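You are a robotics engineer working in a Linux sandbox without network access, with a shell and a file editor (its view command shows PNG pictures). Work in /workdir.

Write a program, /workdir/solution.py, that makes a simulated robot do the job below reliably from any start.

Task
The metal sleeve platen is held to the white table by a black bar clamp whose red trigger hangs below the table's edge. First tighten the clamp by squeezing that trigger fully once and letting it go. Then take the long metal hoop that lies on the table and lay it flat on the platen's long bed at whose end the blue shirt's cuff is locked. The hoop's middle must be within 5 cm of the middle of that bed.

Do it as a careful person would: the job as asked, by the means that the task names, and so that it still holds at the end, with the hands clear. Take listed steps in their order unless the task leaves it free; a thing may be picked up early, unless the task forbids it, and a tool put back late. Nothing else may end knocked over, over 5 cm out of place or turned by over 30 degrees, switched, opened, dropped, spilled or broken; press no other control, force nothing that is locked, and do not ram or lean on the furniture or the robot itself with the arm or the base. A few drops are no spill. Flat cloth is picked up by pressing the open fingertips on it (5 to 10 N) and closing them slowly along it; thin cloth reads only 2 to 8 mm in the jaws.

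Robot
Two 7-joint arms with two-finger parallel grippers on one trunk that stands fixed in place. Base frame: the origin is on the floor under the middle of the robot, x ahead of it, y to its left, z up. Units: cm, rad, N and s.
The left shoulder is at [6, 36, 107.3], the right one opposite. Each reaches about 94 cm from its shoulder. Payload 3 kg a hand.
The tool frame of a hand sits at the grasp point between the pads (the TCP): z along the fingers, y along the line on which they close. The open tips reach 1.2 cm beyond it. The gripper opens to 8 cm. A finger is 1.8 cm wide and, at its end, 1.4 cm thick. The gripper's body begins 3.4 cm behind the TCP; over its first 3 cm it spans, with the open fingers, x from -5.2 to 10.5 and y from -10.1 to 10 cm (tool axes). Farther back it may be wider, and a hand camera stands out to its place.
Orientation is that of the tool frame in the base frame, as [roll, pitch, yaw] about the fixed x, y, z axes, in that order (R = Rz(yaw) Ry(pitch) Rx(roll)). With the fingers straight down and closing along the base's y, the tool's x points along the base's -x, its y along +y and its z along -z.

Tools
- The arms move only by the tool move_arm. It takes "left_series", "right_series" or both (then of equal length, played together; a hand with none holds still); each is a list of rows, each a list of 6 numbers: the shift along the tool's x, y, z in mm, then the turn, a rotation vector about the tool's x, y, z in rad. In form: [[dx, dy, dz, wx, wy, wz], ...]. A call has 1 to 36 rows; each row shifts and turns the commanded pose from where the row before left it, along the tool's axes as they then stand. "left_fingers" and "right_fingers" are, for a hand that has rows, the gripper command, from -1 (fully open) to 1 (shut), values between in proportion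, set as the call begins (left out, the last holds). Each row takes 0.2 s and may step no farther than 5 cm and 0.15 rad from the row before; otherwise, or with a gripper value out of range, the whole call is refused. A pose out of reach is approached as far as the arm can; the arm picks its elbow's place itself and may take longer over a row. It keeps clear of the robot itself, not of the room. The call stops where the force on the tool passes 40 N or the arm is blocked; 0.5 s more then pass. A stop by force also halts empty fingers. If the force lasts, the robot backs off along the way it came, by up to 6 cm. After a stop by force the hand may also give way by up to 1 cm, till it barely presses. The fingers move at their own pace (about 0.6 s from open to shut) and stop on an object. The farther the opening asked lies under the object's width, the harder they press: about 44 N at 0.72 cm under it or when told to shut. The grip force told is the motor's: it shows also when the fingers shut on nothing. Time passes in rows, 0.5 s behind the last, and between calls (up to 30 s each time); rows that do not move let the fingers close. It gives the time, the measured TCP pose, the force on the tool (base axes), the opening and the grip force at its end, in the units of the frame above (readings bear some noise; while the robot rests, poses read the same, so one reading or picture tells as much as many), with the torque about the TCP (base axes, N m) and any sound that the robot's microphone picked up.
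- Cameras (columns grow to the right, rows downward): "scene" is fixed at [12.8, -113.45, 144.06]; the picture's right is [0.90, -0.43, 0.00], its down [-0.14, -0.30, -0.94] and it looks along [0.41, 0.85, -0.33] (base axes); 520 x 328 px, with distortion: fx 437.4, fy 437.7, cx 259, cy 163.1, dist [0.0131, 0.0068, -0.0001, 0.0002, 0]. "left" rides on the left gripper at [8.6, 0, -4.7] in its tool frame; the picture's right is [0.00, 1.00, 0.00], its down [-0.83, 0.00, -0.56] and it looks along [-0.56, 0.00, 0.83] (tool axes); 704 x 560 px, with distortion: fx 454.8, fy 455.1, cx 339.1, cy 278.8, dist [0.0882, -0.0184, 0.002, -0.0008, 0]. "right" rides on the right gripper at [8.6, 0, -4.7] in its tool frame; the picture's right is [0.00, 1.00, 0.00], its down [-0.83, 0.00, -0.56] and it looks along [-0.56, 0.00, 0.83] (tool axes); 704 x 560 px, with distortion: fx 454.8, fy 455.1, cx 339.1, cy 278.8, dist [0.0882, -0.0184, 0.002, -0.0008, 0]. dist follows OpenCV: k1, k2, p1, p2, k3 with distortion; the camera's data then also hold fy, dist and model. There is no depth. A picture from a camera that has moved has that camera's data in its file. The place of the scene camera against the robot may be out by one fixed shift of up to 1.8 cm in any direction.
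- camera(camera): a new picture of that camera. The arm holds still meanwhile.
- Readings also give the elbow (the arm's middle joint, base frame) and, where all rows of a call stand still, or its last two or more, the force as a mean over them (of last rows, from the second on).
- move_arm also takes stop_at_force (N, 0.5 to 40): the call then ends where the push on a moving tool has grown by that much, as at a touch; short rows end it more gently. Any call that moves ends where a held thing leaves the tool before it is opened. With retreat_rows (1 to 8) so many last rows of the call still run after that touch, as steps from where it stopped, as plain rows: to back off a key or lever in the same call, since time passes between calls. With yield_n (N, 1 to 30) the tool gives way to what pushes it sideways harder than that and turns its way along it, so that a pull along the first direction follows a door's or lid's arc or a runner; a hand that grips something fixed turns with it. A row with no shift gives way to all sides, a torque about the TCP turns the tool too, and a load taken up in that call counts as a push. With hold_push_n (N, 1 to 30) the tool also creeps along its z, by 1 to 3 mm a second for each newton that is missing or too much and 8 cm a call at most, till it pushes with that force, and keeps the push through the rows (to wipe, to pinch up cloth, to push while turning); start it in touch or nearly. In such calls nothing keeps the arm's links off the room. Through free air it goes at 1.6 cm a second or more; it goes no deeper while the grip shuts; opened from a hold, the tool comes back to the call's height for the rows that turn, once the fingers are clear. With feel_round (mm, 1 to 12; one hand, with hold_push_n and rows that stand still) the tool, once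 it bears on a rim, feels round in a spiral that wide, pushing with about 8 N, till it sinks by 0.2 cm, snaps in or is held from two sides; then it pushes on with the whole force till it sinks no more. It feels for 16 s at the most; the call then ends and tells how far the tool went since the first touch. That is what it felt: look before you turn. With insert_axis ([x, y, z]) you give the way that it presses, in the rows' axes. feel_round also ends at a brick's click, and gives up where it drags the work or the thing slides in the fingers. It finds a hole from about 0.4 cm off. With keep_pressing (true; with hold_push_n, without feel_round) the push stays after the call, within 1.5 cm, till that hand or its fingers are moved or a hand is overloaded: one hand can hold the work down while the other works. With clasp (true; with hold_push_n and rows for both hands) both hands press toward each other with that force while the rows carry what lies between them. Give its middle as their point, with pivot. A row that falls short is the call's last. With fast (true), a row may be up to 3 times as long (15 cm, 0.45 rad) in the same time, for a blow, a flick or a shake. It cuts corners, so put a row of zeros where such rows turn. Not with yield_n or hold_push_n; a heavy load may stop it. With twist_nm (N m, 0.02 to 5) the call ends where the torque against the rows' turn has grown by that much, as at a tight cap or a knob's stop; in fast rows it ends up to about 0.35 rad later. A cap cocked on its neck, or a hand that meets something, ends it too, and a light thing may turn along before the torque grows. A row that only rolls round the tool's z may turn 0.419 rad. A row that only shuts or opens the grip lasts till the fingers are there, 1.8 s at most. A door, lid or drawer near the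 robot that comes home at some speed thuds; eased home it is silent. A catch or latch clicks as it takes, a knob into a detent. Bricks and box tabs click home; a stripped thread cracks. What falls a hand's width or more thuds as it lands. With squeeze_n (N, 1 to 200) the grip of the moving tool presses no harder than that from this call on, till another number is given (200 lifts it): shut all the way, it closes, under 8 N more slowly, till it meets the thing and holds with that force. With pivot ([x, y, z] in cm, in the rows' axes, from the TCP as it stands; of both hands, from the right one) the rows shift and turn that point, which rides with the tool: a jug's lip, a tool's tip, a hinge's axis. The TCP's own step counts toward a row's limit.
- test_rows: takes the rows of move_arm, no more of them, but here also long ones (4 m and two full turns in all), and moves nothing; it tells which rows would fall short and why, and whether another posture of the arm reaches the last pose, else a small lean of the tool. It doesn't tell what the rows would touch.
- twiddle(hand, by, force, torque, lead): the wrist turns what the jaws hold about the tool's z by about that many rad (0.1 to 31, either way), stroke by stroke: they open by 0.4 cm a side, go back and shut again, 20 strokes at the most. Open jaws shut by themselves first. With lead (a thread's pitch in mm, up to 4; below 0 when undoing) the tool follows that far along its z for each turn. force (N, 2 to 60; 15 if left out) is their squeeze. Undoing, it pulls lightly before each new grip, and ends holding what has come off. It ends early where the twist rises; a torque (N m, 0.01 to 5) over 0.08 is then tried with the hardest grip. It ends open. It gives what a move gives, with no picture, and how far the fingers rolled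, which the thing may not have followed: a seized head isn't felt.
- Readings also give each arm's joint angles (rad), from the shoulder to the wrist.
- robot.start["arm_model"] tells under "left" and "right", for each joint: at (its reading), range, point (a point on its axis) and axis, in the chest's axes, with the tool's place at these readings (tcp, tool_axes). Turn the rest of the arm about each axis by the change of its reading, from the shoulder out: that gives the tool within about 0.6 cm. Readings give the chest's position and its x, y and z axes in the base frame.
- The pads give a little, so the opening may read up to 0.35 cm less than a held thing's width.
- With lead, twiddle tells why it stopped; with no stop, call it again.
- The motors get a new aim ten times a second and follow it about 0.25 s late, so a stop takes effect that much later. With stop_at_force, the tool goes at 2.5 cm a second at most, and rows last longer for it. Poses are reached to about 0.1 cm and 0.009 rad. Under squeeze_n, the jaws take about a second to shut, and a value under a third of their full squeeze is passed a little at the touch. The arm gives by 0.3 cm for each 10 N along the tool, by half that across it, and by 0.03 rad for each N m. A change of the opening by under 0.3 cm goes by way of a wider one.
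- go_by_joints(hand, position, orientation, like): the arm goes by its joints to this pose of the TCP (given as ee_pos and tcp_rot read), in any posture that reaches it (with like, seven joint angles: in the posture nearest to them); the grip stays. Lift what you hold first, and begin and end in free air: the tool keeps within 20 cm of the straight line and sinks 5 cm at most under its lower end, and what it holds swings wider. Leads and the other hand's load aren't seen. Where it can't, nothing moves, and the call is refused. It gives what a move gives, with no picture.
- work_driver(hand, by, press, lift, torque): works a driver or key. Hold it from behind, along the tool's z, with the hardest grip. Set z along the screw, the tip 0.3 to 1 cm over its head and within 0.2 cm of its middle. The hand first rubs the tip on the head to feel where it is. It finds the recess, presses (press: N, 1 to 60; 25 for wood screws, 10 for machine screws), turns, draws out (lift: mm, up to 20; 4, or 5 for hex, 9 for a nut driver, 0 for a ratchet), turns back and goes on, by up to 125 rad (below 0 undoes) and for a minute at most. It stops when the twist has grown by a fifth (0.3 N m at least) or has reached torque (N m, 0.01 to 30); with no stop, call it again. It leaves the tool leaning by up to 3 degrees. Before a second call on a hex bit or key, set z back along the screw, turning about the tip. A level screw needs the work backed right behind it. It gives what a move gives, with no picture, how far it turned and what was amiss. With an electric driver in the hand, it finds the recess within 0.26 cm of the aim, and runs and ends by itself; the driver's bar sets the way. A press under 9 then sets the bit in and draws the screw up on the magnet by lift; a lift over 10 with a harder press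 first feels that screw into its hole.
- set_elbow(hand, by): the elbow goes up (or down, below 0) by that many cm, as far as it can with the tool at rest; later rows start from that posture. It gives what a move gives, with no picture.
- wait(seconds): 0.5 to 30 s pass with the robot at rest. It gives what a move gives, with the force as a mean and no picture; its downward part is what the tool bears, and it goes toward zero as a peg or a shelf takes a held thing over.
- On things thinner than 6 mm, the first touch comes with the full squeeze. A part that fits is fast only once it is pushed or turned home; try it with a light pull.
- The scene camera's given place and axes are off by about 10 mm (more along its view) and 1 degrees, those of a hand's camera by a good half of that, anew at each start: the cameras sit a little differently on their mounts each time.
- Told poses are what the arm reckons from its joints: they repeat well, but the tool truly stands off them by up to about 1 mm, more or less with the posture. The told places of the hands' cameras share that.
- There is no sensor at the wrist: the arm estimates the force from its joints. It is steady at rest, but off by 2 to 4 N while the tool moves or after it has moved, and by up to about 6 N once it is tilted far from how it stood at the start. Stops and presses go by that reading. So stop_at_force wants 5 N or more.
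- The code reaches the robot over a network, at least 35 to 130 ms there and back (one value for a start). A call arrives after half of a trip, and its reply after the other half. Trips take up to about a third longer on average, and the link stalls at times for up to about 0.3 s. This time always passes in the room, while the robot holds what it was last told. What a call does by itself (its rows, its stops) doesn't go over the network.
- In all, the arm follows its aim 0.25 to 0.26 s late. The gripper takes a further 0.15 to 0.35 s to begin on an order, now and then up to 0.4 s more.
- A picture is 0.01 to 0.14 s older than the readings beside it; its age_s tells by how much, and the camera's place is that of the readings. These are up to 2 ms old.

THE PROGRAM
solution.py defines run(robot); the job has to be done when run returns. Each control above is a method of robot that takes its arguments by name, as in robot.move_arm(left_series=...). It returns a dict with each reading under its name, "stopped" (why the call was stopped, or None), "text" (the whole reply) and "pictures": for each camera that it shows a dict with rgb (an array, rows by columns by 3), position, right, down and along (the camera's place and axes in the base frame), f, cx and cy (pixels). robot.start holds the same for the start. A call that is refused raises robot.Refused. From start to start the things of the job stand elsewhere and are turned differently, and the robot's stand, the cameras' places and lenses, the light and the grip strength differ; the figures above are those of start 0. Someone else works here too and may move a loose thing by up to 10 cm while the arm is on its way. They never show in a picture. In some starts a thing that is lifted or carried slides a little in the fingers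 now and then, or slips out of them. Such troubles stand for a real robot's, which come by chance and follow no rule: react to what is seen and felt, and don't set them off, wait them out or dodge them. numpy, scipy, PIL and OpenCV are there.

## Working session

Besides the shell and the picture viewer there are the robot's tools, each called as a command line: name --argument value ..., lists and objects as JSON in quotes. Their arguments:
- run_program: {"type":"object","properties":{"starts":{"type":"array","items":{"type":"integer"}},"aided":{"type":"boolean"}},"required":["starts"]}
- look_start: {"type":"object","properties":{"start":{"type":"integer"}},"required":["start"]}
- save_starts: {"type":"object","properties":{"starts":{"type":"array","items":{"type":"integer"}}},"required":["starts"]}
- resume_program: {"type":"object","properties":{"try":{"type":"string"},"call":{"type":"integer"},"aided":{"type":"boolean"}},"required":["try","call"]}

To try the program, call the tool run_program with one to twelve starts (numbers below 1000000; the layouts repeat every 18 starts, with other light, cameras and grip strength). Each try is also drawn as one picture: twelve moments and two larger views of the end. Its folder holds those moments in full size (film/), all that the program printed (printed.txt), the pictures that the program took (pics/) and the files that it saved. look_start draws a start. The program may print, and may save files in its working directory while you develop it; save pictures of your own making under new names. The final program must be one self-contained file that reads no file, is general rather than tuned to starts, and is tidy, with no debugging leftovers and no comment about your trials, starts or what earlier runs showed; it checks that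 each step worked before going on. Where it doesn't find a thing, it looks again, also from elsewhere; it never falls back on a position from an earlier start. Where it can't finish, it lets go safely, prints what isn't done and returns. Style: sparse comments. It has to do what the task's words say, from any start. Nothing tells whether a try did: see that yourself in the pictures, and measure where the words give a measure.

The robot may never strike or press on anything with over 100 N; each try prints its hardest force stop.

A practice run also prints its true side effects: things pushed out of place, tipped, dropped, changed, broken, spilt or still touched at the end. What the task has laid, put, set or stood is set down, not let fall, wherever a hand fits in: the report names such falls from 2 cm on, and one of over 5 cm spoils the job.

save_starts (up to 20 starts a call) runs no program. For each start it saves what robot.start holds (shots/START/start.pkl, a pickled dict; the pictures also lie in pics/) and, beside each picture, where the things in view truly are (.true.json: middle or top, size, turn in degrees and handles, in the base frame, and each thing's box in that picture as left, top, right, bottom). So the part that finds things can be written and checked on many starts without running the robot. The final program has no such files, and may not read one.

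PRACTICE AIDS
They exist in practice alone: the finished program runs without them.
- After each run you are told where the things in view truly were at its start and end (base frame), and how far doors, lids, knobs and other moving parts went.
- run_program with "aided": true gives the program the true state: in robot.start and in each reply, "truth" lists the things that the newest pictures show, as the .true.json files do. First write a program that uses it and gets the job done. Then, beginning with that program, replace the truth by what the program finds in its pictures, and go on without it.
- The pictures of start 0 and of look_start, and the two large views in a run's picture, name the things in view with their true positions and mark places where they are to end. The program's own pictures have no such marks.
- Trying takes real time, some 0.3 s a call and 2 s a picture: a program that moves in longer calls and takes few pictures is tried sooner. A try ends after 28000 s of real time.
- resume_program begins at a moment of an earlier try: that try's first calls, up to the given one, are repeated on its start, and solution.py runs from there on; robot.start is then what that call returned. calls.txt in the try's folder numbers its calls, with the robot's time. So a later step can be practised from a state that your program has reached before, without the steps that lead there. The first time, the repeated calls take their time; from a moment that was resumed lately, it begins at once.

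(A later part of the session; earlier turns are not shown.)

```bash
cd /workdir && wc -l dev/src/*.py solution.py && cat dev/mk.sh && cat dev/src/a_geo.py dev/src/b_shapes.py dev/src/c_vision.py
```

```text
   70 dev/src/a_geo.py
   78 dev/src/b_shapes.py
  194 dev/src/c_vision.py
   67 dev/src/d_arm.py
   82 dev/src/e_survey.py
   71 dev/src/f_clamp.py
  183 dev/src/g_hoop.py
   17 dev/src/t1.py
   30 dev/src/x_survey.py
   17 dev/src/y_rec.py
    7 dev/src/z_log.py
  752 solution.py
 1568 total
cd /workdir/dev/src; cat a_geo.py b_shapes.py c_vision.py d_arm.py e_survey.py f_clamp.py g_hoop.py z_log.py "$@" > /workdir/solution.py; python -m py_compile /workdir/solution.py
"""Tighten the bar clamp, then lay the sleeve hoop on the bed that holds the blue cuff.

Poses are 4x4 matrices in the base frame; lengths are in cm.
"""
import cv2
import numpy as np
from numpy.linalg import inv, norm
from scipy import fft, ndimage
from scipy.spatial.transform import Rotation


class GiveUp(Exception):
    pass


# ---------------------------------------------------------------- geometry

def make_pose(position, axes):
    pose = np.eye(4)
    pose[:3, :3], pose[:3, 3] = axes, position
    return pose


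def shift(x, y, z):
    return make_pose([x, y, z], np.eye(3))


def turn(axis, degrees):
    return make_pose(0, Rotation.from_euler(axis, degrees, degrees=True).as_matrix())


def from_step(step):
    return make_pose(step[:3], Rotation.from_rotvec(step[3:]).as_matrix())


def to_step(pose):
    return np.r_[pose[:3, 3], Rotation.from_matrix(pose[:3, :3]).as_rotvec()]


def moved(pose, points):
    return points @ pose[:3, :3].T + pose[:3, 3]


def unit(v):
    return v / np.maximum(norm(v, axis=-1, keepdims=True), 1e-9)


def grid(*axes):
    return np.stack(np.meshgrid(*axes, indexing="ij"), -1)


def yaw_of(pose):
    return np.degrees(np.arctan2(pose[1, 0], pose[0, 0]))


def tilt_of(pose):
    return np.degrees(np.arccos(np.clip(pose[2, 2], -1, 1)))


def hand_down(x, y, z, yaw=0, lean=0):
    """Fingers down and leaning forward, with the camera behind them."""
    return shift(x, y, z) @ turn("z", yaw) @ turn("y", 180 - lean)


def hand_sideways(yaw, spin, slope=0, roll=0):
    """Fingers level and pointing along yaw, then spun about their own axis."""
    level = make_pose(0, [[0, 0, 1], [1, 0, 0], [0, 1, 0]])
    return turn("y", -slope) @ turn("x", roll) @ turn("z", yaw) @ level @ turn("z", spin)


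# ---------------------------------------------------------------- outlines
# Each row of an outline holds a point, its tangent and its outward direction.

BED_OFFSET = 20.0
BED_HALF_WIDTH = 7.5
BED_HEIGHT = 6.8
PAD_HEIGHT = 1.5
HANDLE = [(-3, 8.27), (-12.45, 4.4), (-12.17, 3.5), (-3, 5.37)]
TRIGGER = [(-1.5, 0.11), (-9.92, -3.44), (-9.76, -3.83), (-1.5, -1.31)]


def segment(a, b, count, outward):
    directions = np.r_[unit(np.subtract(b, a)), outward]
    return np.c_[np.linspace(a, b, count), np.tile(directions, (count, 1))]


def rails(x0, x1, half_width, z, count):
    return np.vstack([segment([x0, s * half_width, z], [x1, s * half_width, z], count, [0, s, 0])
                      for s in (1, -1)])


def crossbar(x, half_width, z, count):
    return segment([x, -half_width, z], [x, half_width, z], count, [1, 0, 0])


def round_end(x, radius, z, count):
    a = np.radians(np.linspace(100, 260, count))
    outward = np.c_[np.cos(a), np.sin(a), 0 * a]
    return np.c_[[x, 0, z] + radius * outward, np.cross([0, 0, 1], outward), outward]


def finger_outline(gap):
    y = gap / 2
    return np.vstack([edge for s in (1, -1) for edge in (
        segment([0.84, s * (y + 0.12), 1.03], [0.84, s * (y + 0.75), 1.03], 8, [0, 0, 1]),
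        segment([0.84, s * (y + 1.01), 0.85], [0.84, s * (y + 1.01), -0.3], 10, [0, s, 0]))])


def lever_outline(profile, half_width, radius, eye):
    """Silhouette of a bar with rounded edges; the profile is (x, z) from the trigger's pivot."""
    corners = np.array([[x, 0, z] for x, z in profile])
    side = np.array([0, 1.0, 0])
    edges = []
    for a, b, count in zip(corners, corners[1:], (10, 4, 10)):
        face = np.cross(side, unit(b - a))
        face *= np.sign(face @ (a - corners.mean(0)))
        edges += [(a + half_width * s, b + half_width * s, count, face, s) for s in (side, -side)]
    for before, c, after in zip(corners, corners[1:], corners[2:]):
        edges.append((c - half_width * side, c + half_width * side, 4, unit(c - before), unit(c - after)))
    rows = [np.zeros((0, 9))]
    for a, b, count, one, other in edges:
        outward = unit(np.cross(b - a, eye - a))
        outward *= np.sign(outward @ (one + other))
        if min(outward @ one, outward @ other) > 0:
            rows.append(segment(a + radius * outward, b + radius * outward, count, outward))
    return np.vstack(rows)


def trigger_outline(eye):
    return lever_outline(TRIGGER, 0.6, 0.55, eye)


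def clamp_outline(eye):
    return np.vstack([lever_outline(HANDLE, 0.63, 0.82, eye), trigger_outline(eye)])


BED = np.vstack([round_end(-24.07, 7.48, -0.1, 20), rails(-24, 18, 7.48, -0.1, 20),
                 round_end(-24.1, 3.47, 1.33, 12), rails(-24, 20, 3.47, 1.33, 20),
                 crossbar(24.8, 1.5, 1.33, 3)])
PLATEN = np.vstack([BED + s * BED_OFFSET * np.eye(9)[1] for s in (1, -1)])
HOOP = np.vstack([round_end(-24.05, 7.5, 0.63, 24), rails(-24, 21, 7.5, 0.63, 20),
                  round_end(-24.05, 5.17, 1.0, 10), rails(-23, 19.5, 5.17, 1.0, 20),
                  round_end(-24.05, 4.03, 0.83, 10), rails(-23, 19.5, 4.03, 0.83, 20),
                  crossbar(24.3, 2.5, 0.9, 8), crossbar(25.6, 2.5, 1.0, 8),
                  crossbar(31.55, 3.3, 0.68, 12), rails(27.7, 30.2, 4.43, 0.68, 4),
                  *(segment([24.8, s * 6.3, 0.63], [26.1, s * 5.0, 0.63], 4, [0.71, s * 0.71, 0]) for s in (1, -1))])


# ---------------------------------------------------------------- vision

FIXED = [0.01] * 6


class Body:
    """A pose to be estimated, with its spread in cm and degrees about a first guess."""

    def __init__(self, pose, spread, outline=None, channel="grey", signed=False):
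        self.pose = self.guess = pose
        self.spread = np.r_[spread[:3], np.radians(spread[3:])]
        self.outline = outline if callable(outline) else lambda eye: outline
        self.channel, self.signed = channel, signed


class View:
    """A hand camera's picture; mount is the camera's deviation from its told place."""

    def __init__(self, picture, mount, tool, gap):
        self.lens, self.mount, self.tool, self.gap = picture, mount, tool, gap
        self.told = make_pose(picture["position"], np.c_[picture["right"], picture["down"], picture["along"]])
        rgb = cv2.GaussianBlur(np.asarray(picture["rgb"], np.float32), (0, 0), 0.8)
        r, g, b = cv2.split(rgb)
        self.channels = {"grey": np.sqrt(255 * rgb.mean(2)), "not red": 3 * (g - r),
                         "red": np.float32(r > 1.5 * np.maximum(g, b) + 6),
                         "blue": np.float32(b > 1.6 * np.maximum(r, g) + 10)}
        self.channels["soft"] = cv2.GaussianBlur(self.channels["grey"], (0, 0), 1.2)

    @property
    def camera(self):
        return self.told @ self.mount.pose

    def pixels(self, local):
        lens = self.lens
        depth = np.maximum(local[..., 2], 1e-3)
        x, y = np.clip(local[..., 0] / depth, -1.2, 1.2), np.clip(local[..., 1] / depth, -1.2, 1.2)
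        k1, k2, p1, p2, k3 = lens.get("dist", np.zeros(5))
        r = x * x + y * y
        scale = 1 + r * (k1 + r * (k2 + r * k3))
        u = lens["f"] * (x * scale + 2 * p1 * x * y + p2 * (r + 2 * x * x))
        v = lens.get("fy", lens["f"]) * (y * scale + 2 * p2 * x * y + p1 * (r + 2 * y * y))
        return np.stack([u + lens["cx"] - 0.5, v + lens["cy"] - 0.5], -1)

    def inside(self, pixels):
        rows, columns = self.channels["grey"].shape
        return ((pixels > 4) & (pixels < [columns - 5, rows - 5])).all(-1)

    def project(self, points):
        """Pixels of points, and whether they are in the picture and not behind the fingers."""
        pixels = self.pixels(moved(inv(self.camera), points))
        eye = (inv(self.tool) @ self.camera)[:3, 3]
        ray = moved(inv(self.tool), points) - eye
        part = (eye[0] - 0.9) / np.maximum(-ray[..., 0], 1e-6)
        hit = eye + ray * part[..., None]
        hidden = (part < 0.9) & (hit[..., 2] < 1.3) & (abs(hit[..., 1]) > self.gap / 2 - 0.7)
        return pixels, self.inside(pixels) & ~hidden

    def read(self, channel, pixels):
        return ndimage.map_coordinates(self.channels[channel], [pixels[..., 1], pixels[..., 0]],
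                                       order=1, mode="nearest")


def colour_share(views, channel, points):
    """Share of the points (second last axis) that show this colour where they are in view."""
    hits = count = 0
    for view in views:
        pixels, shown = view.project(points)
        hits += (view.read(channel, pixels) * shown).sum(-1)
        count += shown.sum(-1)
    return hits / (count + points.shape[-2])


def match_edges(view, body, reach):
    """For each shown outline point: the pixel distance to the picture's edge (nan if there is
    none within reach cm) and its derivatives by the body's and the mount's pose."""
    to_camera = inv(view.camera) @ body.pose
    outline = body.outline(inv(to_camera)[:3, 3])
    pixels, shown = view.project(moved(body.pose, outline[:, :3]))
    if not shown.any():
        return np.zeros(0), np.zeros((0, 6)), np.zeros((0, 6))
    pixels = pixels[shown]
    points, tangents, outwards = np.hsplit(outline[shown], 3)
    local = moved(to_camera, points)
    along = unit(view.pixels(moved(to_camera, points + 0.05 * tangents)) - pixels)
    across = along[:, ::-1] * [1, -1]
    across *= np.sign(((view.pixels(moved(to_camera, points + 0.05 * outwards)) - pixels) * across).sum(1))[:, None]

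    radius = np.clip(reach * view.lens["f"] / local[:, 2:], 2.5, 30 * reach + 2.5)
    half = np.ceil(radius.max()) + 1
    steps = np.arange(-half, half + 0.1, 0.5)
    line = pixels[:, None] + steps[:, None] * across[:, None]
    profile = sum(view.read(body.channel, line + s * along[:, None]) for s in (-2, 0, 2)) / 3
    slope = profile[:, 2:] - profile[:, :-2]
    slope = slope if body.signed else abs(slope)
    a, b, c, steps = slope[:, :-2], slope[:, 1:-1], slope[:, 2:], steps[2:-2]
    merit = (b >= a) * (b > c) * (b > 1.5) * (abs(steps) <= radius) * np.sqrt(abs(b)) * np.exp(-2 * (steps / radius) ** 2)
    best = np.arange(len(merit)), merit.argmax(1)
    distance = steps[best[1]] + 0.25 * (a - c)[best] / np.minimum((a - 2 * b + c)[best], -1e-6)
    distance[merit[best] == 0] = np.nan

    pull = np.stack([((view.pixels(local + 0.01 * e) - pixels) * across).sum(1) / 0.01 for e in np.eye(3)], 1)
    on_body = pull @ to_camera[:3, :3]
    return distance, np.c_[on_body, np.cross(points, on_body)], -np.c_[pull, np.cross(local, pull)]


def fit(sightings, free, reach):
    """Move the free bodies until the outlines of all (view, body) pairs lie on the pictures' edges."""
    for span in np.r_[np.geomspace(reach, 0.15, 9), 0.15, 0.15]:
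        weights = np.concatenate([body.spread ** -2 for body in free])
        matrix = np.diag(weights)
        vector = weights * np.concatenate([to_step(inv(body.pose) @ body.guess) for body in free])
        for view, seen in sightings:
            distance, by_body, by_mount = match_edges(view, seen, span)
            found = np.isfinite(distance)
            jacobian = np.hstack([by_body * (body is seen) + by_mount * (body is view.mount) for body in free])[found]
            weighted = jacobian.T / (distance[found] ** 2 + (4 * span) ** 2) / 2
            matrix += weighted @ jacobian
            vector += weighted @ distance[found]
        for body, step in zip(free, np.linalg.solve(matrix, vector).reshape(-1, 6)):
            body.pose = body.pose @ from_step(step)


def agreement(views, body, pixels=1.5):
    """Share of the body's shown outline that lies on edges."""
    distance = np.concatenate([match_edges(view, body, pixels / 10)[0] for view in views])
    return (abs(distance) < pixels).sum() / (len(distance) + 10)


def best_of(results):
    return max(results, key=lambda result: result[0])


def best_fit(views, outline, poses, spread, reach=0.6):
    """Agreement and pose of the best of the fits that begin at the given poses."""
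    results = []
    for pose in poses:
        body = Body(pose, spread, outline)
        fit([(view, body) for view in views], [body], reach)
        results.append((agreement(views, body), body.pose))
    return best_of(results)


def search_plane(views, outline, plane, size, yaws, cell=0.4):
    """Best score and pose of an outline lying on the plane, within size cm of its origin."""
    count = fft.next_fast_len(int(2 * (size + 40) / cell))
    axis = (np.arange(count) - count // 2) * cell
    points = moved(plane, grid(axis, axis, [outline[:, 2].mean()])[:, :, 0])
    field, cover = 0, 0
    for view in views:
        pixels, shown = view.project(points)
        dx, dy = np.gradient(view.read("soft", pixels))
        field += shown * (dx + 1j * dy) ** 2 / (dx * dx + dy * dy + 16)
        cover += shown
    spectrum = fft.fft2(ndimage.gaussian_filter(field / np.maximum(cover, 1), 0.7).astype(np.complex64))
    allowed = np.hypot(axis, axis[:, None]) <= size
    best = -1, plane
    for yaw in yaws:
        pose = turn("z", yaw)
        i, j = np.round(moved(pose, outline[:, :3])[:, :2] / cell).astype(int).T
        template = np.zeros_like(spectrum)
        np.add.at(template, (i, j), (moved(pose, outline[:, 6:]) @ [1, 1j, 0]) ** 2 / len(outline))
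        score = fft.ifft2(spectrum * fft.fft2(template).conj()).real * allowed
        i, j = np.unravel_index(score.argmax(), score.shape)
        if score[i, j] > best[0]:
            best = score[i, j], plane @ shift(axis[i], axis[j], 0) @ pose
    return best


def search_clamp(views, pose, size, step):
    """Best score and place of the two red levers within a cube about the pose."""
    core = np.array([[x, 0, z] for lever in (HANDLE, TRIGGER) for a, b in (lever[:2], lever[2:])
                     for x, z in np.linspace(a, b, 3)])
    axis = np.arange(-size, size + 0.01, step)
    shifts = grid(axis, axis, axis).reshape(-1, 1, 3)
    score = colour_share(views, "red", moved(pose, shifts + core))
    return score.max(), pose @ shift(*shifts[score >= 0.97 * score.max(), 0].mean(0))


def guess_mount(views):
    """Shift of a hand camera at which its own fingertips appear where they are."""
    view = views[-1]
    outline = finger_outline(view.gap)
    to_camera = inv(view.told) @ view.tool
    best = np.zeros(3)
    for size, step in (2.4, 0.16), (0.3, 0.05):
        axis = np.arange(-size, size + 0.01, step)
        shifts = best + grid(axis, axis, axis).reshape(-1, 1, 3)
        outer, inner = (view.pixels(moved(to_camera, outline[:, :3] + s * outline[:, 6:]) - shifts)
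                        for s in (step, -step))
        contrast = sum(np.clip(v.read("soft", outer) - v.read("soft", inner), -25, 40) for v in views)
        best = shifts[(contrast * view.inside(outer)).sum(1).argmax(), 0]
    return shift(*best)
```

```bash
cd /workdir && cat dev/src/d_arm.py dev/src/e_survey.py dev/src/f_clamp.py
```

```text
# ---------------------------------------------------------------- arms

class Arm:
    def __init__(self, robot, hand):
        self.robot, self.hand = robot, hand
        self.mount = Body(np.eye(4), [0.7, 0.7, 0.9, 0.6, 0.6, 0.6])
        self.shoulder = np.add(robot.start["chest position"], robot.start["arm_model"][hand]["point"][0])
        self.take(robot.start)
        self.aim = self.pose

    def take(self, reply):
        def value(name):
            return np.array(reply[f"{self.hand}_{name}"], float)
        self.pose = make_pose(value("ee_pos"), Rotation.from_euler("xyz", value("tcp_rot")).as_matrix())
        self.force, self.torque, self.gap = value("force"), value("wrist_torque"), float(value("finger_gap"))
        self.posture = value("joint angles").tolist()
        self.stopped, self.heard = reply.get("stopped"), str(reply.get("heard") or "")

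    def view(self, reply=None):
        reply = reply or self.robot.camera(camera=self.hand)
        return View(reply["pictures"][self.hand], self.mount, self.pose, self.gap)

    def slack(self, tool):
        """How far the arm is from being stretched at this tool pose."""
        x, y, z = moved(inv(tool), self.shoulder)
        return 71.9 - np.hypot(z + 20.7, np.hypot(x, y) - 8.8)

    def play(self, rows, gap=None, **options):
        if gap is not None:
            options[self.hand + "_fingers"] = 1 - gap / 4
        for first in range(0, len(rows), 36):
            self.take(self.robot.move_arm(**{self.hand + "_series": rows[first:first + 36]}, **options))
            if self.stopped:
                break

    def move(self, *targets, step=4.0, twist=0.12, **options):
        """Straight lines through the targets; tells whether the last was reached."""
        rows = []
        for target in targets:
            way = to_step(inv(self.aim) @ target)
            count = int(max(norm(way[:3]) / step, norm(way[3:]) / twist)) + 1
            poses = [from_step(way * i / count) for i in range(count + 1)]
            rows += [(to_step(inv(a) @ b) * [10, 10, 10, 1, 1, 1]).tolist() for a, b in zip(poses, poses[1:])]
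            self.aim = target
        self.play(rows, **options)
        if self.stopped or norm((self.pose - self.aim)[:3, 3]) > 2:
            self.aim = self.pose
            return False
        return True

    def set_gap(self, gap):
        self.play([[0.0] * 6] * 6, gap)
        if self.stopped:
            self.aim = self.pose

    def swing(self, target, posture):
        orientation = Rotation.from_matrix(target[:3, :3]).as_euler("xyz")
        self.take(self.robot.go_by_joints(hand=self.hand, position=target[:3, 3].tolist(),
                                          orientation=orientation.tolist(), like=posture))
        self.aim = self.pose
        return not self.stopped

    def look_from(self, target):
        self.move(target, target, target, gap=8)
        return self.view()


# ---------------------------------------------------------------- survey

SEARCH_VIEWS = [(hand_down(44, 28, 134), hand_down(44, -14, 134, 20)),
                (hand_down(48, 50, 136, -10), hand_down(48, 5, 136)),
                (hand_down(52, 10, 136, -20), hand_down(52, -35, 136, 10))]
PLATEN_VIEWS = {"right": [hand_down(-28, -25, 17, 0, 15), hand_down(-14, -42, 22, 60), hand_down(-25, -36, 26, 25)],
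                "left": [hand_down(-15, 2, 33, -75, 8), hand_down(-25, -6, 22, 30, 5), hand_down(-26, 14, 25, -35)]}
RIGHT_REST = hand_down(-18, -54, 34)


class Scene:
    """Finds the platen, the cuff's bed and the clamp, and calibrates the hand cameras on them."""

    def __init__(self, robot, left, right):
        self.left, self.right = left, right
        self.views = [arm.view(robot.start) for arm in (left, right)]
        self.sightings = []
        for left_pose, right_pose in SEARCH_VIEWS:
            self.views += [left.look_from(left_pose), right.look_from(right_pose)]
            if self.find_platen() and self.find_bed() and self.find_clamp():
                return
        raise GiveUp("the platen with its cuff and clamp was not found")

    def find_platen(self):
        mounts = [self.left.mount, self.right.mount]
        fingers = []
        for mount in mounts:
            views = [view for view in self.views if view.mount is mount][-3:]
            mount.pose = mount.guess = guess_mount(views)
            fingers += [(view, Body(view.tool, FIXED, finger_outline(view.gap), signed=True)) for view in views]
        score, pose = best_of(search_plane(self.views, PLATEN, shift(75, 15, z), 35, range(-24, 25, 3), 0.6)
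                              for z in range(84, 110, 2))
        log('platen', score, pose[:3, 3])
        if score < 0.42:
            return False
        self.left.move(pose @ PLATEN_VIEWS["left"][-1])
        self.views += [self.right.look_from(pose @ place) for place in PLATEN_VIEWS["right"]]
        self.right.move(pose @ RIGHT_REST)
        self.views += [self.left.look_from(pose @ place) for place in PLATEN_VIEWS["left"]]
        pose = best_of(search_plane(self.views, PLATEN, pose @ shift(0, 0, z), 8, range(-2, 3))
                       for z in range(-3, 4))[1]

        # The round ends of a bed and of its pad look alike, so either match is tried.
        results = []
        for offset in 0, -4, 4:
            platen = Body(pose @ shift(offset, 0, 0), [5, 5, 5, 0.03, 0.03, 5], PLATEN)
            sightings = fingers + [(view, platen) for view in self.views]
            for mount in mounts:
                mount.pose = mount.guess
            for reach in 1.4, 0.8:
                fit(sightings, [platen] + mounts, reach)
            results.append((agreement(self.views, platen), platen.pose, sightings, [m.pose for m in mounts]))
        score, self.platen, self.sightings, poses = best_of(results)
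        self.left.mount.pose, self.right.mount.pose = poses
        log('fit', [r[0] for r in results], pose[:3, 3], to_step(self.platen), [agreement([v], b) for v, b in self.sightings])
        return score > 0.72

    def find_bed(self):
        beds = [self.platen @ shift(0, s * BED_OFFSET, 0) for s in (-1, 1)]
        far_end = grid(np.arange(21, 31), np.arange(-3, 4), [1]).reshape(-1, 3)
        blue = [colour_share(self.views, "blue", moved(bed, far_end)) for bed in beds]
        self.bed = beds[np.argmax(blue)]
        log('blue', blue, self.bed[:3, 3])
        return max(blue) > 0.1

    def find_clamp(self):
        score, pose = search_clamp(self.views, self.platen @ shift(-20, 0, -27), 15, 1)
        self.clamp = Body(pose, [3, 3, 3, 0.2, 0.2, 1], clamp_outline, "not red", signed=True)
        log('clamp', score, pose[:3, 3])
        return score > 0.25

    def refine_clamp(self, view):
        """Adds a view from beside the clamp; tells whether the levers are seen as expected."""
        self.views.append(view)
        self.clamp.pose = search_clamp(self.views + 2 * [view], self.clamp.pose, 4, 0.4)[1]
        sightings = [(v, self.clamp) for v in self.views]
        fit(sightings, [self.clamp], 1.2)
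        fit(sightings + self.sightings, [self.clamp, view.mount], 0.6)
        log('refine', to_step(self.clamp.pose), agreement([view], self.clamp), agreement([view], self.clamp, 3))
        return agreement([view], self.clamp, 3) > 0.6


# ---------------------------------------------------------------- the clamp

# Round the platen and down beside the trigger, with the elbow out and away from the beds.
WAY_TO_CLAMP = [
    (shift(-20, 38, 42) @ hand_sideways(-50, 150, roll=30), [-1.5, -0.27, 0.3, 2.35, 0.8, 1.9, -0.8]),
    (shift(-20, 36, 7) @ hand_sideways(-60, 135, slope=20), [-1.55, 1.05, 0.35, 2.0, 0.7, 1.7, -0.8]),
    (shift(-12, 12, 0) @ hand_sideways(-60, 135, slope=20), [-1.5, 1.35, 0.6, 2.35, 0.9, 1.0, -1.0])]
SQUEEZE_POSTURE = [-1.5, 1.45, 0.6, 2.3, 0.9, 1.0, -1.0]
END_STOP_MOMENT = 5.2  # N m about the pivot, more than the trigger's spring gives


def on_trigger(clamp, angle):
    """The jaws stand askew on the trigger, so that they carry it round whatever their strength."""
    return clamp @ turn("y", angle - 20) @ shift(-6.9, 0, 0) @ hand_sideways(-72, 124.3)


def squeeze_trigger(arm, clamp):
    """One stroke up to the handle and back; tells whether the end stop was felt."""
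    def moment():
        return -(arm.torque + np.cross((arm.pose - clamp)[:3, 3] / 100, arm.force)) @ clamp[:3, 1]

    loose = on_trigger(clamp, 0) @ turn("z", 13)
    outside = loose @ shift(0, 0, -5)
    full = False
    if (arm.swing(outside, SQUEEZE_POSTURE) and arm.move(outside, gap=6)
            and arm.move(loose, step=0.7, stop_at_force=10)):
        idle_force, idle_moment = arm.force, moment()
        way, give = [on_trigger(clamp, 0)], np.zeros(3)
        arm.move(way[0], twist=0.05)
        for angle in [6, 12, 17, 21, 24, 26, *range(28, 42)]:
            way.append(shift(*give) @ on_trigger(clamp, angle))
            arm.move(way[-1], twist=0.04)
            load = arm.force - idle_force
            give += 0.012 * unit(load) * max(norm(load) - 18, 0)
            travel = np.degrees(to_step(inv(clamp) @ arm.pose @ inv(way[0]) @ clamp)[4])
            log('  sq', angle, travel, moment() - idle_moment, load, arm.gap, arm.heard, arm.stopped)
            if arm.stopped or moment() - idle_moment > END_STOP_MOMENT:
                full = not arm.stopped and travel > 23
                break
        arm.move(*way[-2::-1], loose, twist=0.06, gap=6)
    arm.move(outside, step=1.0)
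    return full


def tighten_clamp(scene):
    arm = scene.left
    way_back = [(arm.aim, arm.posture)]
    try:
        for number, (place, posture) in enumerate(WAY_TO_CLAMP):
            beside = scene.clamp.pose @ place
            if not arm.swing(beside, posture):
                raise GiveUp("the way to the clamp is blocked")
            way_back.append((beside, posture))
            seen = number > 0 and scene.refine_clamp(arm.look_from(beside))
        for back in 4, 8, 12:
            if seen and squeeze_trigger(arm, scene.clamp.pose):
                break
            seen = scene.refine_clamp(arm.look_from(beside @ shift(0, 0, -back)))
        else:
            raise GiveUp("the trigger could not be squeezed fully")
        arm.swing(*way_back.pop())
        at_rest = Body(scene.clamp.pose, FIXED, trigger_outline, "not red", signed=True)
        log('back', agreement([arm.view()], at_rest))
        if all(agreement([arm.look_from(beside @ shift(0, 0, -back))], at_rest, 4) < 0.4 for back in (0, 6)):
            raise GiveUp("the trigger did not spring back")
    finally:
        for target, posture in reversed(way_back):
            if not arm.swing(target, posture):
                raise GiveUp("the way back from the clamp is blocked")
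```

```bash
cd /workdir && cat dev/src/g_hoop.py dev/src/z_log.py; ls runs | tail -30
```

```text
# ---------------------------------------------------------------- the hoop
# One rail alone would roll out of the jaws, so the fingers are spread inside the hoop near its middle.

LEAN = 18
TIP_HEIGHT = 1.45
NARROW = 1.5
SEAT = shift(0.2, -0.15, PAD_HEIGHT)
CARRY_HEIGHT = 3.5
WATCH = hand_down(-15, 22, 33, -75, 8)
HOOP_VIEWS = [hand_down(-18, -34, 34), hand_down(-24, -14, 30, 10), hand_down(-18, -56, 32, 15),
              hand_down(-30, -30, 40, -15)]


def holds_hoop(arm):
    return 4.9 < arm.gap < 6.2


def facing_away(hoop, bed):
    """The hoop's frame with its x axis pointing away from the robot, level if it lies flat."""
    if tilt_of(hoop) < 1.5:
        hoop = shift(*hoop[:3, 3]) @ turn("z", yaw_of(hoop))
    return hoop if hoop[:3, 0] @ bed[:3, 0] > 0 else hoop @ turn("z", 180)


def in_hoop(frame, along, height=0.0):
    return frame @ hand_down(along, 0, TIP_HEIGHT + height, lean=LEAN)


def nearest_to_middle(arm, frame):
    """The place along the hoop that is closest to its middle and within reach."""
    for along in np.arange(0, -21, -0.25):
        if arm.slack(in_hoop(frame, along)) > 0.5:
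            return along
    raise GiveUp("the hoop or the bed is out of reach")


def locate_hoop(scene, views):
    """Agreement and pose of the hoop: on the table, on the bed or leaning between the two."""
    bed = scene.bed
    pose = search_plane(views[:1], HOOP, bed @ shift(10, -38, -BED_HEIGHT), 28, range(0, 360, 2))[1]
    results = [best_fit(views, HOOP, [pose], [2, 2, 0.2, 0.7, 0.3, 3])]
    if results[0][0] < 0.7:
        yaws = [a + b for a in (0, 180) for b in range(-30, 31, 2)]
        planes = [bed @ shift(0, 0, 0.7)]
        planes += [bed @ shift(0, -BED_HALF_WIDTH, 0.3) @ turn("x", slope) for slope in (12, 24, 36, 48)]
        for plane in planes:
            pose = search_plane(views[:1], HOOP, plane, 14, yaws)[1]
            poses = [pose @ shift(x, 0, 0) @ turn("z", a) for x in (0, -2, 2) for a in (0, 180)]
            results.append(best_fit(views, HOOP, poses, [3, 3, 1, 8, 3, 5], 1.0))
    log('locate', [r[0] for r in results])
    return max(results, key=lambda result: result[0])


def find_hoop(scene):
    places = [scene.bed @ place for place in HOOP_VIEWS]
    if abs((inv(scene.bed) @ scene.right.pose)[1, 3]) < 12:
        places[:2] = places[1::-1]
    for place in places:
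        score, hoop = locate_hoop(scene, [scene.right.look_from(place), scene.left.view()])
        log('hoop', score, hoop[:3, 3], yaw_of(hoop), tilt_of(hoop))
        if score > 0.6:
            return hoop
    raise GiveUp("the hoop was not found")


def let_go(arm):
    arm.set_gap(NARROW)
    log('let go', arm.pose[:3, 3], arm.force, arm.heard, arm.stopped)
    arm.move(shift(-1.5, 0, 4) @ arm.pose, shift(-8, 0, 14) @ arm.pose, step=2.0, gap=NARROW)


def take_hoop(arm, hoop, frame, along):
    """Spreads the fingers in the hoop if it still lies where it was seen."""
    hover = shift(0, 0, 10) @ in_hoop(frame, along - 5)
    arm.move(hover, hover, hover, gap=NARROW)
    score, now = best_fit([arm.view()], HOOP, [hoop], [0.3, 0.3, 0.2, 0.5, 0.2, 0.5], 0.4)
    log('close', score, to_step(inv(hoop) @ now), along)
    if score < 0.4 or norm((now - hoop)[:3, 3]) > 0.8:
        return False
    if arm.move(in_hoop(frame, along, 3), step=2.0):
        arm.move(in_hoop(frame, along, -0.6), step=0.25, stop_at_force=6)
    height = (inv(frame) @ arm.pose)[2, 3] - TIP_HEIGHT
    log('touch', arm.pose[:3, 3], height, arm.force)
    if height < 0.5:
        arm.move(in_hoop(frame, along, max(height + 0.1, -0.2)))
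        arm.set_gap(8)
        log('spread', arm.gap, arm.force)
        if holds_hoop(arm):
            return True
    let_go(arm)
    return False


def hoop_in_hand(scene, grip):
    """The hoop's pose in the right hand: as it was gripped, unless the left camera shows otherwise."""
    tool, views = scene.right.pose, [scene.left.view()]
    poses = [tool @ grip @ shift(x, 0, 0) @ turn("y", pitch) for x in np.arange(-6, 7, 1.5) for pitch in (0, -4, 4)]
    score, hoop = best_fit(views, HOOP, poses, [2, 0.1, 0.3, 1, 3, 0.2], 0.8)
    unchanged = best_fit(views, HOOP, [tool @ grip], [0.1, 0.1, 0.3, 1, 0.7, 0.2])[0]
    log('in hand', score, unchanged, to_step(inv(tool @ grip) @ hoop) * [1, 1, 1, 57, 57, 57], scene.right.gap, scene.right.force)
    if max(score, unchanged) < 0.45:
        return None
    return inv(tool) @ hoop if score > unchanged + 0.03 else grip


def carry_hoop(scene, hoop):
    """Lifts the hoop, brings it over the bed and sets it down round the pad.
    A hoop that hangs badly is put back where it lay."""
    arm, seat = scene.right, scene.bed @ SEAT
    start = arm.aim
    grip = inv(arm.pose) @ hoop
    grip[1, 3] = 0

    def over_seat(held, height):
        along = (inv(facing_away(arm.pose @ held, seat)) @ arm.pose)[0, 3]
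        return in_hoop(seat, min(along, nearest_to_middle(arm, seat) + 0.4), height)

    above = over_seat(grip, CARRY_HEIGHT)
    lifted = hand_down(start[0, 3] - 1, start[1, 3], above[2, 3], yaw_of(start) + 180, LEAN)
    arm.move(shift(0, 0, 2) @ start, lifted, step=1.5, twist=0.06)
    held = hoop_in_hand(scene, grip) if holds_hoop(arm) and not arm.stopped else None
    if held is not None and tilt_of(arm.pose @ held) < 4 and arm.move(above, step=2.5) and holds_hoop(arm):
        held = hoop_in_hand(scene, grip)
        held = grip if held is None else held
        arm.move(over_seat(held, 2), over_seat(held, 1.2), step=0.8)
        arm.move(over_seat(held, -0.15), step=0.25, stop_at_force=6)
        log('down', arm.pose[:3, 3], yaw_of(arm.pose), arm.force, arm.gap, arm.heard, arm.stopped)
    elif holds_hoop(arm):
        arm.move(lifted, step=2.5)
        arm.move(start, step=0.5, stop_at_force=10)


def slide_home(arm, bed, x, y):
    """Works a hoop that rides on the pad over to its place without lifting it."""
    seat = bed @ SEAT
    along = nearest_to_middle(arm, seat) - max(x, 0)
    arm.move(in_hoop(seat @ shift(x, y, 0), along - 4, 9), in_hoop(seat @ shift(x, y, 0), along, 3), gap=NARROW)
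    if arm.move(in_hoop(seat @ shift(x, y, 0), along, 0.1), step=0.3, stop_at_force=8):
        arm.move(in_hoop(seat @ shift(x, 0, 0), along, 0.1), step=0.3, stop_at_force=20)
        arm.set_gap(6.3)
        arm.move(in_hoop(seat, along, 0.1), step=0.4, stop_at_force=20)
    log('slid', arm.pose[:3, 3], arm.gap, arm.force, arm.stopped)


def lay_hoop(scene):
    arm, bed = scene.right, scene.bed
    scene.left.move(bed @ WATCH, gap=8)
    for tries_left in range(10, -1, -1):
        hoop = find_hoop(scene)
        x, y, z = (inv(bed) @ hoop)[:3, 3]
        if np.hypot(x, y) < 3.5 and abs(z) < 2.5 and tilt_of(hoop) < 4:
            print(f"The hoop lies {np.hypot(x, y):.1f} cm from the bed's middle, "
                  f"tilted by {tilt_of(hoop):.1f} degrees.")
            return
        if not tries_left:
            raise GiveUp("the hoop would not come to lie flat on the bed")
        frame = facing_away(hoop, bed)
        along = min(nearest_to_middle(arm, frame), nearest_to_middle(arm, bed @ SEAT @ shift(0, 0, CARRY_HEIGHT)))
        if abs(y) < 4 and abs(x) < 12 and -1 < z < PAD_HEIGHT - 0.3:
            slide_home(arm, bed, x, y)
        elif not take_hoop(arm, hoop, frame, along):
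            continue
        elif along < -4:
            arm.move(shift(along - 1, 0, 0.1) @ arm.aim, step=0.5, stop_at_force=25)
        else:
            carry_hoop(scene, hoop)
        let_go(arm)


def run(robot):
    left, right = Arm(robot, "left"), Arm(robot, "right")
    undone = "The clamp is not tightened and the hoop is not on the bed"
    try:
        scene = Scene(robot, left, right)
        tighten_clamp(scene)
        print("The trigger was squeezed to its stop and has sprung back.")
        undone = "The hoop is not on the bed"
        lay_hoop(scene)
    except (GiveUp, robot.Refused) as problem:
        print(f"{undone}: {problem}.")
        if holds_hoop(right):
            right.move(shift(0, 0, -15) @ right.pose, step=0.4, stop_at_force=8)
            let_go(right)


def log(*a):
    def f(x):
        if isinstance(x,str) or x is None: return (x or '')[:70]
        return str(np.round(np.array(x,float),2).tolist())
    with open('log.txt','a') as o: o.write(' '.join(f(x) for x in a)+'\n')
016_start0
016_start11
016_start12
016_start15
016_start17
016_start2
016_start4
016_start7
017_start2
017_start5
018_start18
018_start2
018_start24
018_start29
018_start34
018_start43
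019_start34
020_start34
021_start100
021_start101
021_start102
021_start103
021_start104
021_start105
021_start106
021_start107
021_start109
021_start111
021_start29
021_start34
```

```bash
cd /workdir/runs && for s in 100 109 106 101 107; do echo "== $s"; grep -v "  sq" 021_start$s/log.txt | cut -c1-260; cat 021_start$s/printed.txt; done; ls 021_start100
```

```text
== 100
platen 0.56 [79.8, 29.4, 96.0]
fit [0.88, 0.69, 0.68] [79.8, 29.8, 96.0] [79.41, 29.19, 96.7, -0.0, -0.0, 0.0] [0.78, 0.78, 0.33, 0.61, 0.9, 0.6, 0.88, 0.85, 0.71, 0.85, 0.84, 0.81, 0.84, 0.76]
blue [0.46, 0.0] [79.45, 9.19, 96.7]
clamp 0.61 [58.43, 29.48, 70.85]
refine [58.48, 29.54, 70.79, -0.0, 0.0, -0.0] 0.83 0.83
refine [58.42, 29.54, 70.83, -0.0, -0.0, 0.0] 0.83 0.84
back 0.53
locate [0.95]
hoop 0.95 [85.63, -29.94, 89.92] -15.93 0.21
close 0.77 [0.02, 0.06, 0.04, -0.0, 0.0, -0.0] -2.75
touch [83.09, -29.16, 91.4] 0.03 [-0.2, 0.5, 1.5]
spread 5.45 [-1.5, -0.7, 0.4]
in hand 0.83 0.83 [0.02, 0.07, 0.08, -0.3, 0.37, 0.07] 5.45 [-0.3, 0.7, -8.2]
in hand 0.86 0.86 [-0.1, 0.14, 0.11, 0.09, 0.88, 0.03] 5.45 [-0.4, 1.0, -7.5]
down [77.24, 9.0, 99.68] 179.62 [3.0, -0.7, -0.5] 5.45  
let go [77.15, 8.99, 99.68] [-0.6, 0.7, 0.1] click stopped in row 1 (right hand): the force on the tool passed its limit 
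locate [0.28, 0.89, 0.39, 0.37, 0.52, 0.35]
hoop 0.89 [79.95, 9.1, 97.85] -0.07 2.56
The trigger was squeezed to its stop and has sprung back.
The hoop lies 0.5 cm from the bed's middle, tilted by 2.6 degrees.
== 109
platen 0.59 [75.0, 24.0, 96.0]
fit [0.88, 0.71, 0.67] [74.6, 24.0, 96.0] [74.2, 24.24, 96.75, -0.0, -0.0, 0.0] [0.57, 0.43, 0.76, 0.65, 0.9, 0.57, 0.91, 0.86, 0.78, 0.81, 0.84, 0.74, 0.74, 0.82]
blue [0.47, 0.0] [74.26, 4.24, 96.75]
clamp 0.61 [53.31, 24.73, 70.52]
refine [53.19, 24.68, 70.72, -0.0, -0.0, 0.01] 0.84 0.84
refine [53.23, 24.64, 70.75, -0.0, 0.0, 0.0] 0.82 0.85
back 0.58
locate [0.89]
hoop 0.89 [81.22, -38.68, 89.83] -7.9 0.4
close 0.74 [0.18, -0.01, 0.04, 0.01, 0.0, -0.0] 0.0
touch [81.31, -38.72, 91.41] 0.13 [-0.7, 0.1, 0.6]
spread 5.46 [0.8, -1.5, -1.1]
in hand 0.74 0.74 [0.42, 0.08, 0.1, 0.24, 0.13, 0.05] 5.46 [-0.6, 1.0, -9.1]
in hand 0.81 0.79 [0.18, 0.23, 0.22, 0.19, 0.26, 0.02] 5.46 [1.4, 0.1, -8.4]
down [74.71, 4.08, 99.67] 179.98 [2.7, -1.6, 0.1] 5.46  
let go [74.56, 4.16, 99.65] [0.5, 0.4, -0.4] click stopped in row 1 (right hand): the force on the tool passed its limit 
locate [0.27, 0.82, 0.39, 0.34, 0.42, 0.28]
hoop 0.82 [74.94, 4.27, 97.75] -0.13 2.96
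The trigger was squeezed to its stop and has sprung back.
The hoop lies 0.7 cm from the bed's middle, tilted by 3.0 degrees.
== 106
platen 0.62 [75.0, 24.0, 96.0]
fit [0.88, 0.63, 0.55] [74.6, 23.6, 96.0] [74.36, 24.09, 96.86, -0.0, -0.0, -0.0] [0.78, 0.78, 0.78, 0.61, 0.91, 0.66, 0.91, 0.84, 0.76, 0.81, 0.84, 0.76, 0.77, 0.79]
blue [0.5, 0.0] [74.34, 4.09, 96.86]
clamp 0.6 [53.38, 24.45, 71.35]
refine [53.39, 24.63, 70.68, -0.0, -0.0, 0.0] 0.69 0.84
refine [53.31, 24.6, 70.68, -0.0, -0.0, 0.0] 0.84 0.84
back 0.63
locate [0.8]
hoop 0.8 [91.28, -29.18, 90.17] -177.22 0.48
close 0.78 [0.05, -0.07, -0.1, -0.01, -0.01, -0.0] 0.0
touch [91.34, -29.08, 91.57] -0.05 [-0.1, -0.5, 0.6]
spread 5.39 [0.4, 0.9, 0.6]
in hand 0.76 0.67 [-0.88, 0.01, 0.03, 0.24, -0.1, -0.02] 5.39 [0.0, -0.2, -6.8]
in hand 0.81 0.65 [-0.81, 0.07, -0.08, 0.19, -0.11, 0.12] 5.39 [0.2, -0.9, -7.4]
down [73.94, 3.92, 99.85] 179.79 [-0.2, -3.2, -1.2] 5.39  
let go [73.83, 4.0, 99.86] [1.2, -0.3, 1.8] click 
locate [0.28, 0.91, 0.41, 0.41, 0.51, 0.34]
hoop 0.91 [74.69, 3.86, 98.11] 179.58 0.67
The trigger was squeezed to its stop and has sprung back.
The hoop lies 0.4 cm from the bed's middle, tilted by 0.7 degrees.
== 101
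platen 0.51 [79.2, 18.6, 96.0]
fit [0.66, 0.51, 0.5] [79.2, 18.6, 96.0] [79.19, 19.12, 96.54, 0.0, 0.0, 0.0] [0.78, 0.57, 0.78, 0.78, 0.87, 0.22, 0.93, 0.33, 0.29, 0.48, 0.27, 0.7, 0.83, 0.8]
platen 0.48 [79.2, 19.2, 96.0]
fit [0.86, 0.7, 0.65] [79.2, 18.8, 97.0] [79.23, 19.36, 96.77, -0.0, 0.0, 0.0] [0.39, 0.37, 0.46, 0.04, 0.78, 0.43, 0.91, 0.63, 0.89, 0.86, 0.75, 0.84, 0.84, 0.58, 0.77, 0.79, 0.81, 0.88, 0.78, 0.84, 0.85, 0.63, 0.81, 0.72]
blue [0.54, 0.0] [79.32, -0.64, 96.78]
clamp 0.69 [58.21, 19.82, 70.49]
refine [58.35, 19.81, 70.66, 0.0, -0.0, 0.01] 0.12 0.53
refine [58.32, 19.75, 70.83, 0.0, -0.0, 0.01] 0.34 0.72
back 0.0
locate [0.85]
hoop 0.85 [90.85, -40.89, 90.32] 27.99 0.45
close 0.77 [0.31, -0.09, -0.18, -0.02, -0.01, 0.0] 0.0
touch [90.89, -40.9, 91.46] -0.31 [-1.0, 0.7, 2.3]
spread 5.47 [-0.2, -0.4, -0.7]
in hand 0.8 0.82 [0.48, -0.0, 0.07, -0.43, -0.27, 0.01] 5.47 [-0.5, 0.3, -7.4]
in hand 0.82 0.82 [0.18, 0.14, -0.09, -0.55, -0.37, 0.14] 5.47 [0.0, -0.3, -8.0]
down [79.66, -0.72, 99.71] -179.79 [1.6, -0.8, 0.9] 5.47  
let go [79.56, -0.66, 99.73] [-1.7, 1.0, 3.7] click 
locate [0.24, 0.8, 0.47, 0.39, 0.42, 0.37]
hoop 0.8 [79.68, -0.91, 97.38] -0.19 1.22
The trigger was squeezed to its stop and has sprung back.
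The hoop lies 0.4 cm from the bed's middle, tilted by 1.2 degrees.
== 107
platen 0.57 [75.0, 28.8, 96.0]
fit [0.6, 0.52, 0.49] [74.6, 28.8, 96.0] [74.33, 28.96, 96.28, 0.0, 0.0, -0.0] [0.78, 0.57, 0.77, 0.72, 0.82, 0.16, 0.91, 0.25, 0.18, 0.44, 0.2, 0.79, 0.67, 0.68]
platen 0.56 [74.4, 29.4, 96.0]
fit [0.87, 0.72, 0.67] [74.4, 29.4, 96.0] [74.33, 29.15, 96.79, 0.0, -0.0, -0.0] [0.39, 0.78, 0.43, 0.51, 0.77, 0.58, 0.88, 0.65, 0.87, 0.82, 0.78, 0.82, 0.84, 0.78, 0.8, 0.8, 0.83, 0.84, 0.75, 0.81, 0.84, 0.79, 0.79, 0.78]
blue [0.52, 0.0] [74.31, 9.15, 96.78]
clamp 0.6 [53.34, 29.6, 71.06]
refine [53.32, 29.61, 70.76, -0.0, -0.0, 0.0] 0.85 0.85
refine [53.31, 29.62, 70.79, -0.0, -0.0, 0.0] 0.82 0.85
back 0.68
locate [0.94]
hoop 0.94 [88.68, -24.81, 90.01] 2.7 0.03
close 0.73 [0.13, 0.0, -0.07, 0.01, -0.0, -0.0] 0.0
touch [88.77, -24.67, 91.46] 0.0 [1.0, -2.8, 1.9]
spread 5.52 [0.2, -2.3, 0.8]
in hand 0.81 0.81 [0.13, 0.0, 0.02, -0.21, 0.07, -0.03] 5.52 [1.6, 0.5, -9.6]
in hand 0.89 0.89 [0.06, 0.09, 0.08, 0.08, 0.15, 0.07] 5.52 [1.9, -3.1, -7.0]
down [74.49, 8.97, 99.74] -179.91 [2.8, -1.4, -0.4] 5.5  
let go [74.46, 8.98, 99.74] [1.0, -0.5, 3.6] click 
locate [0.23, 0.92, 0.47, 0.42, 0.52, 0.36]
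hoop 0.92 [74.63, 8.93, 97.29] -0.22 0.95
The trigger was squeezed to its stop and has sprung back.
The hoop lies 0.4 cm from the bed's middle, tilted by 1.0 degrees.
calls.txt
film
film.png
log.txt
pics
printed.txt
solution.py
```

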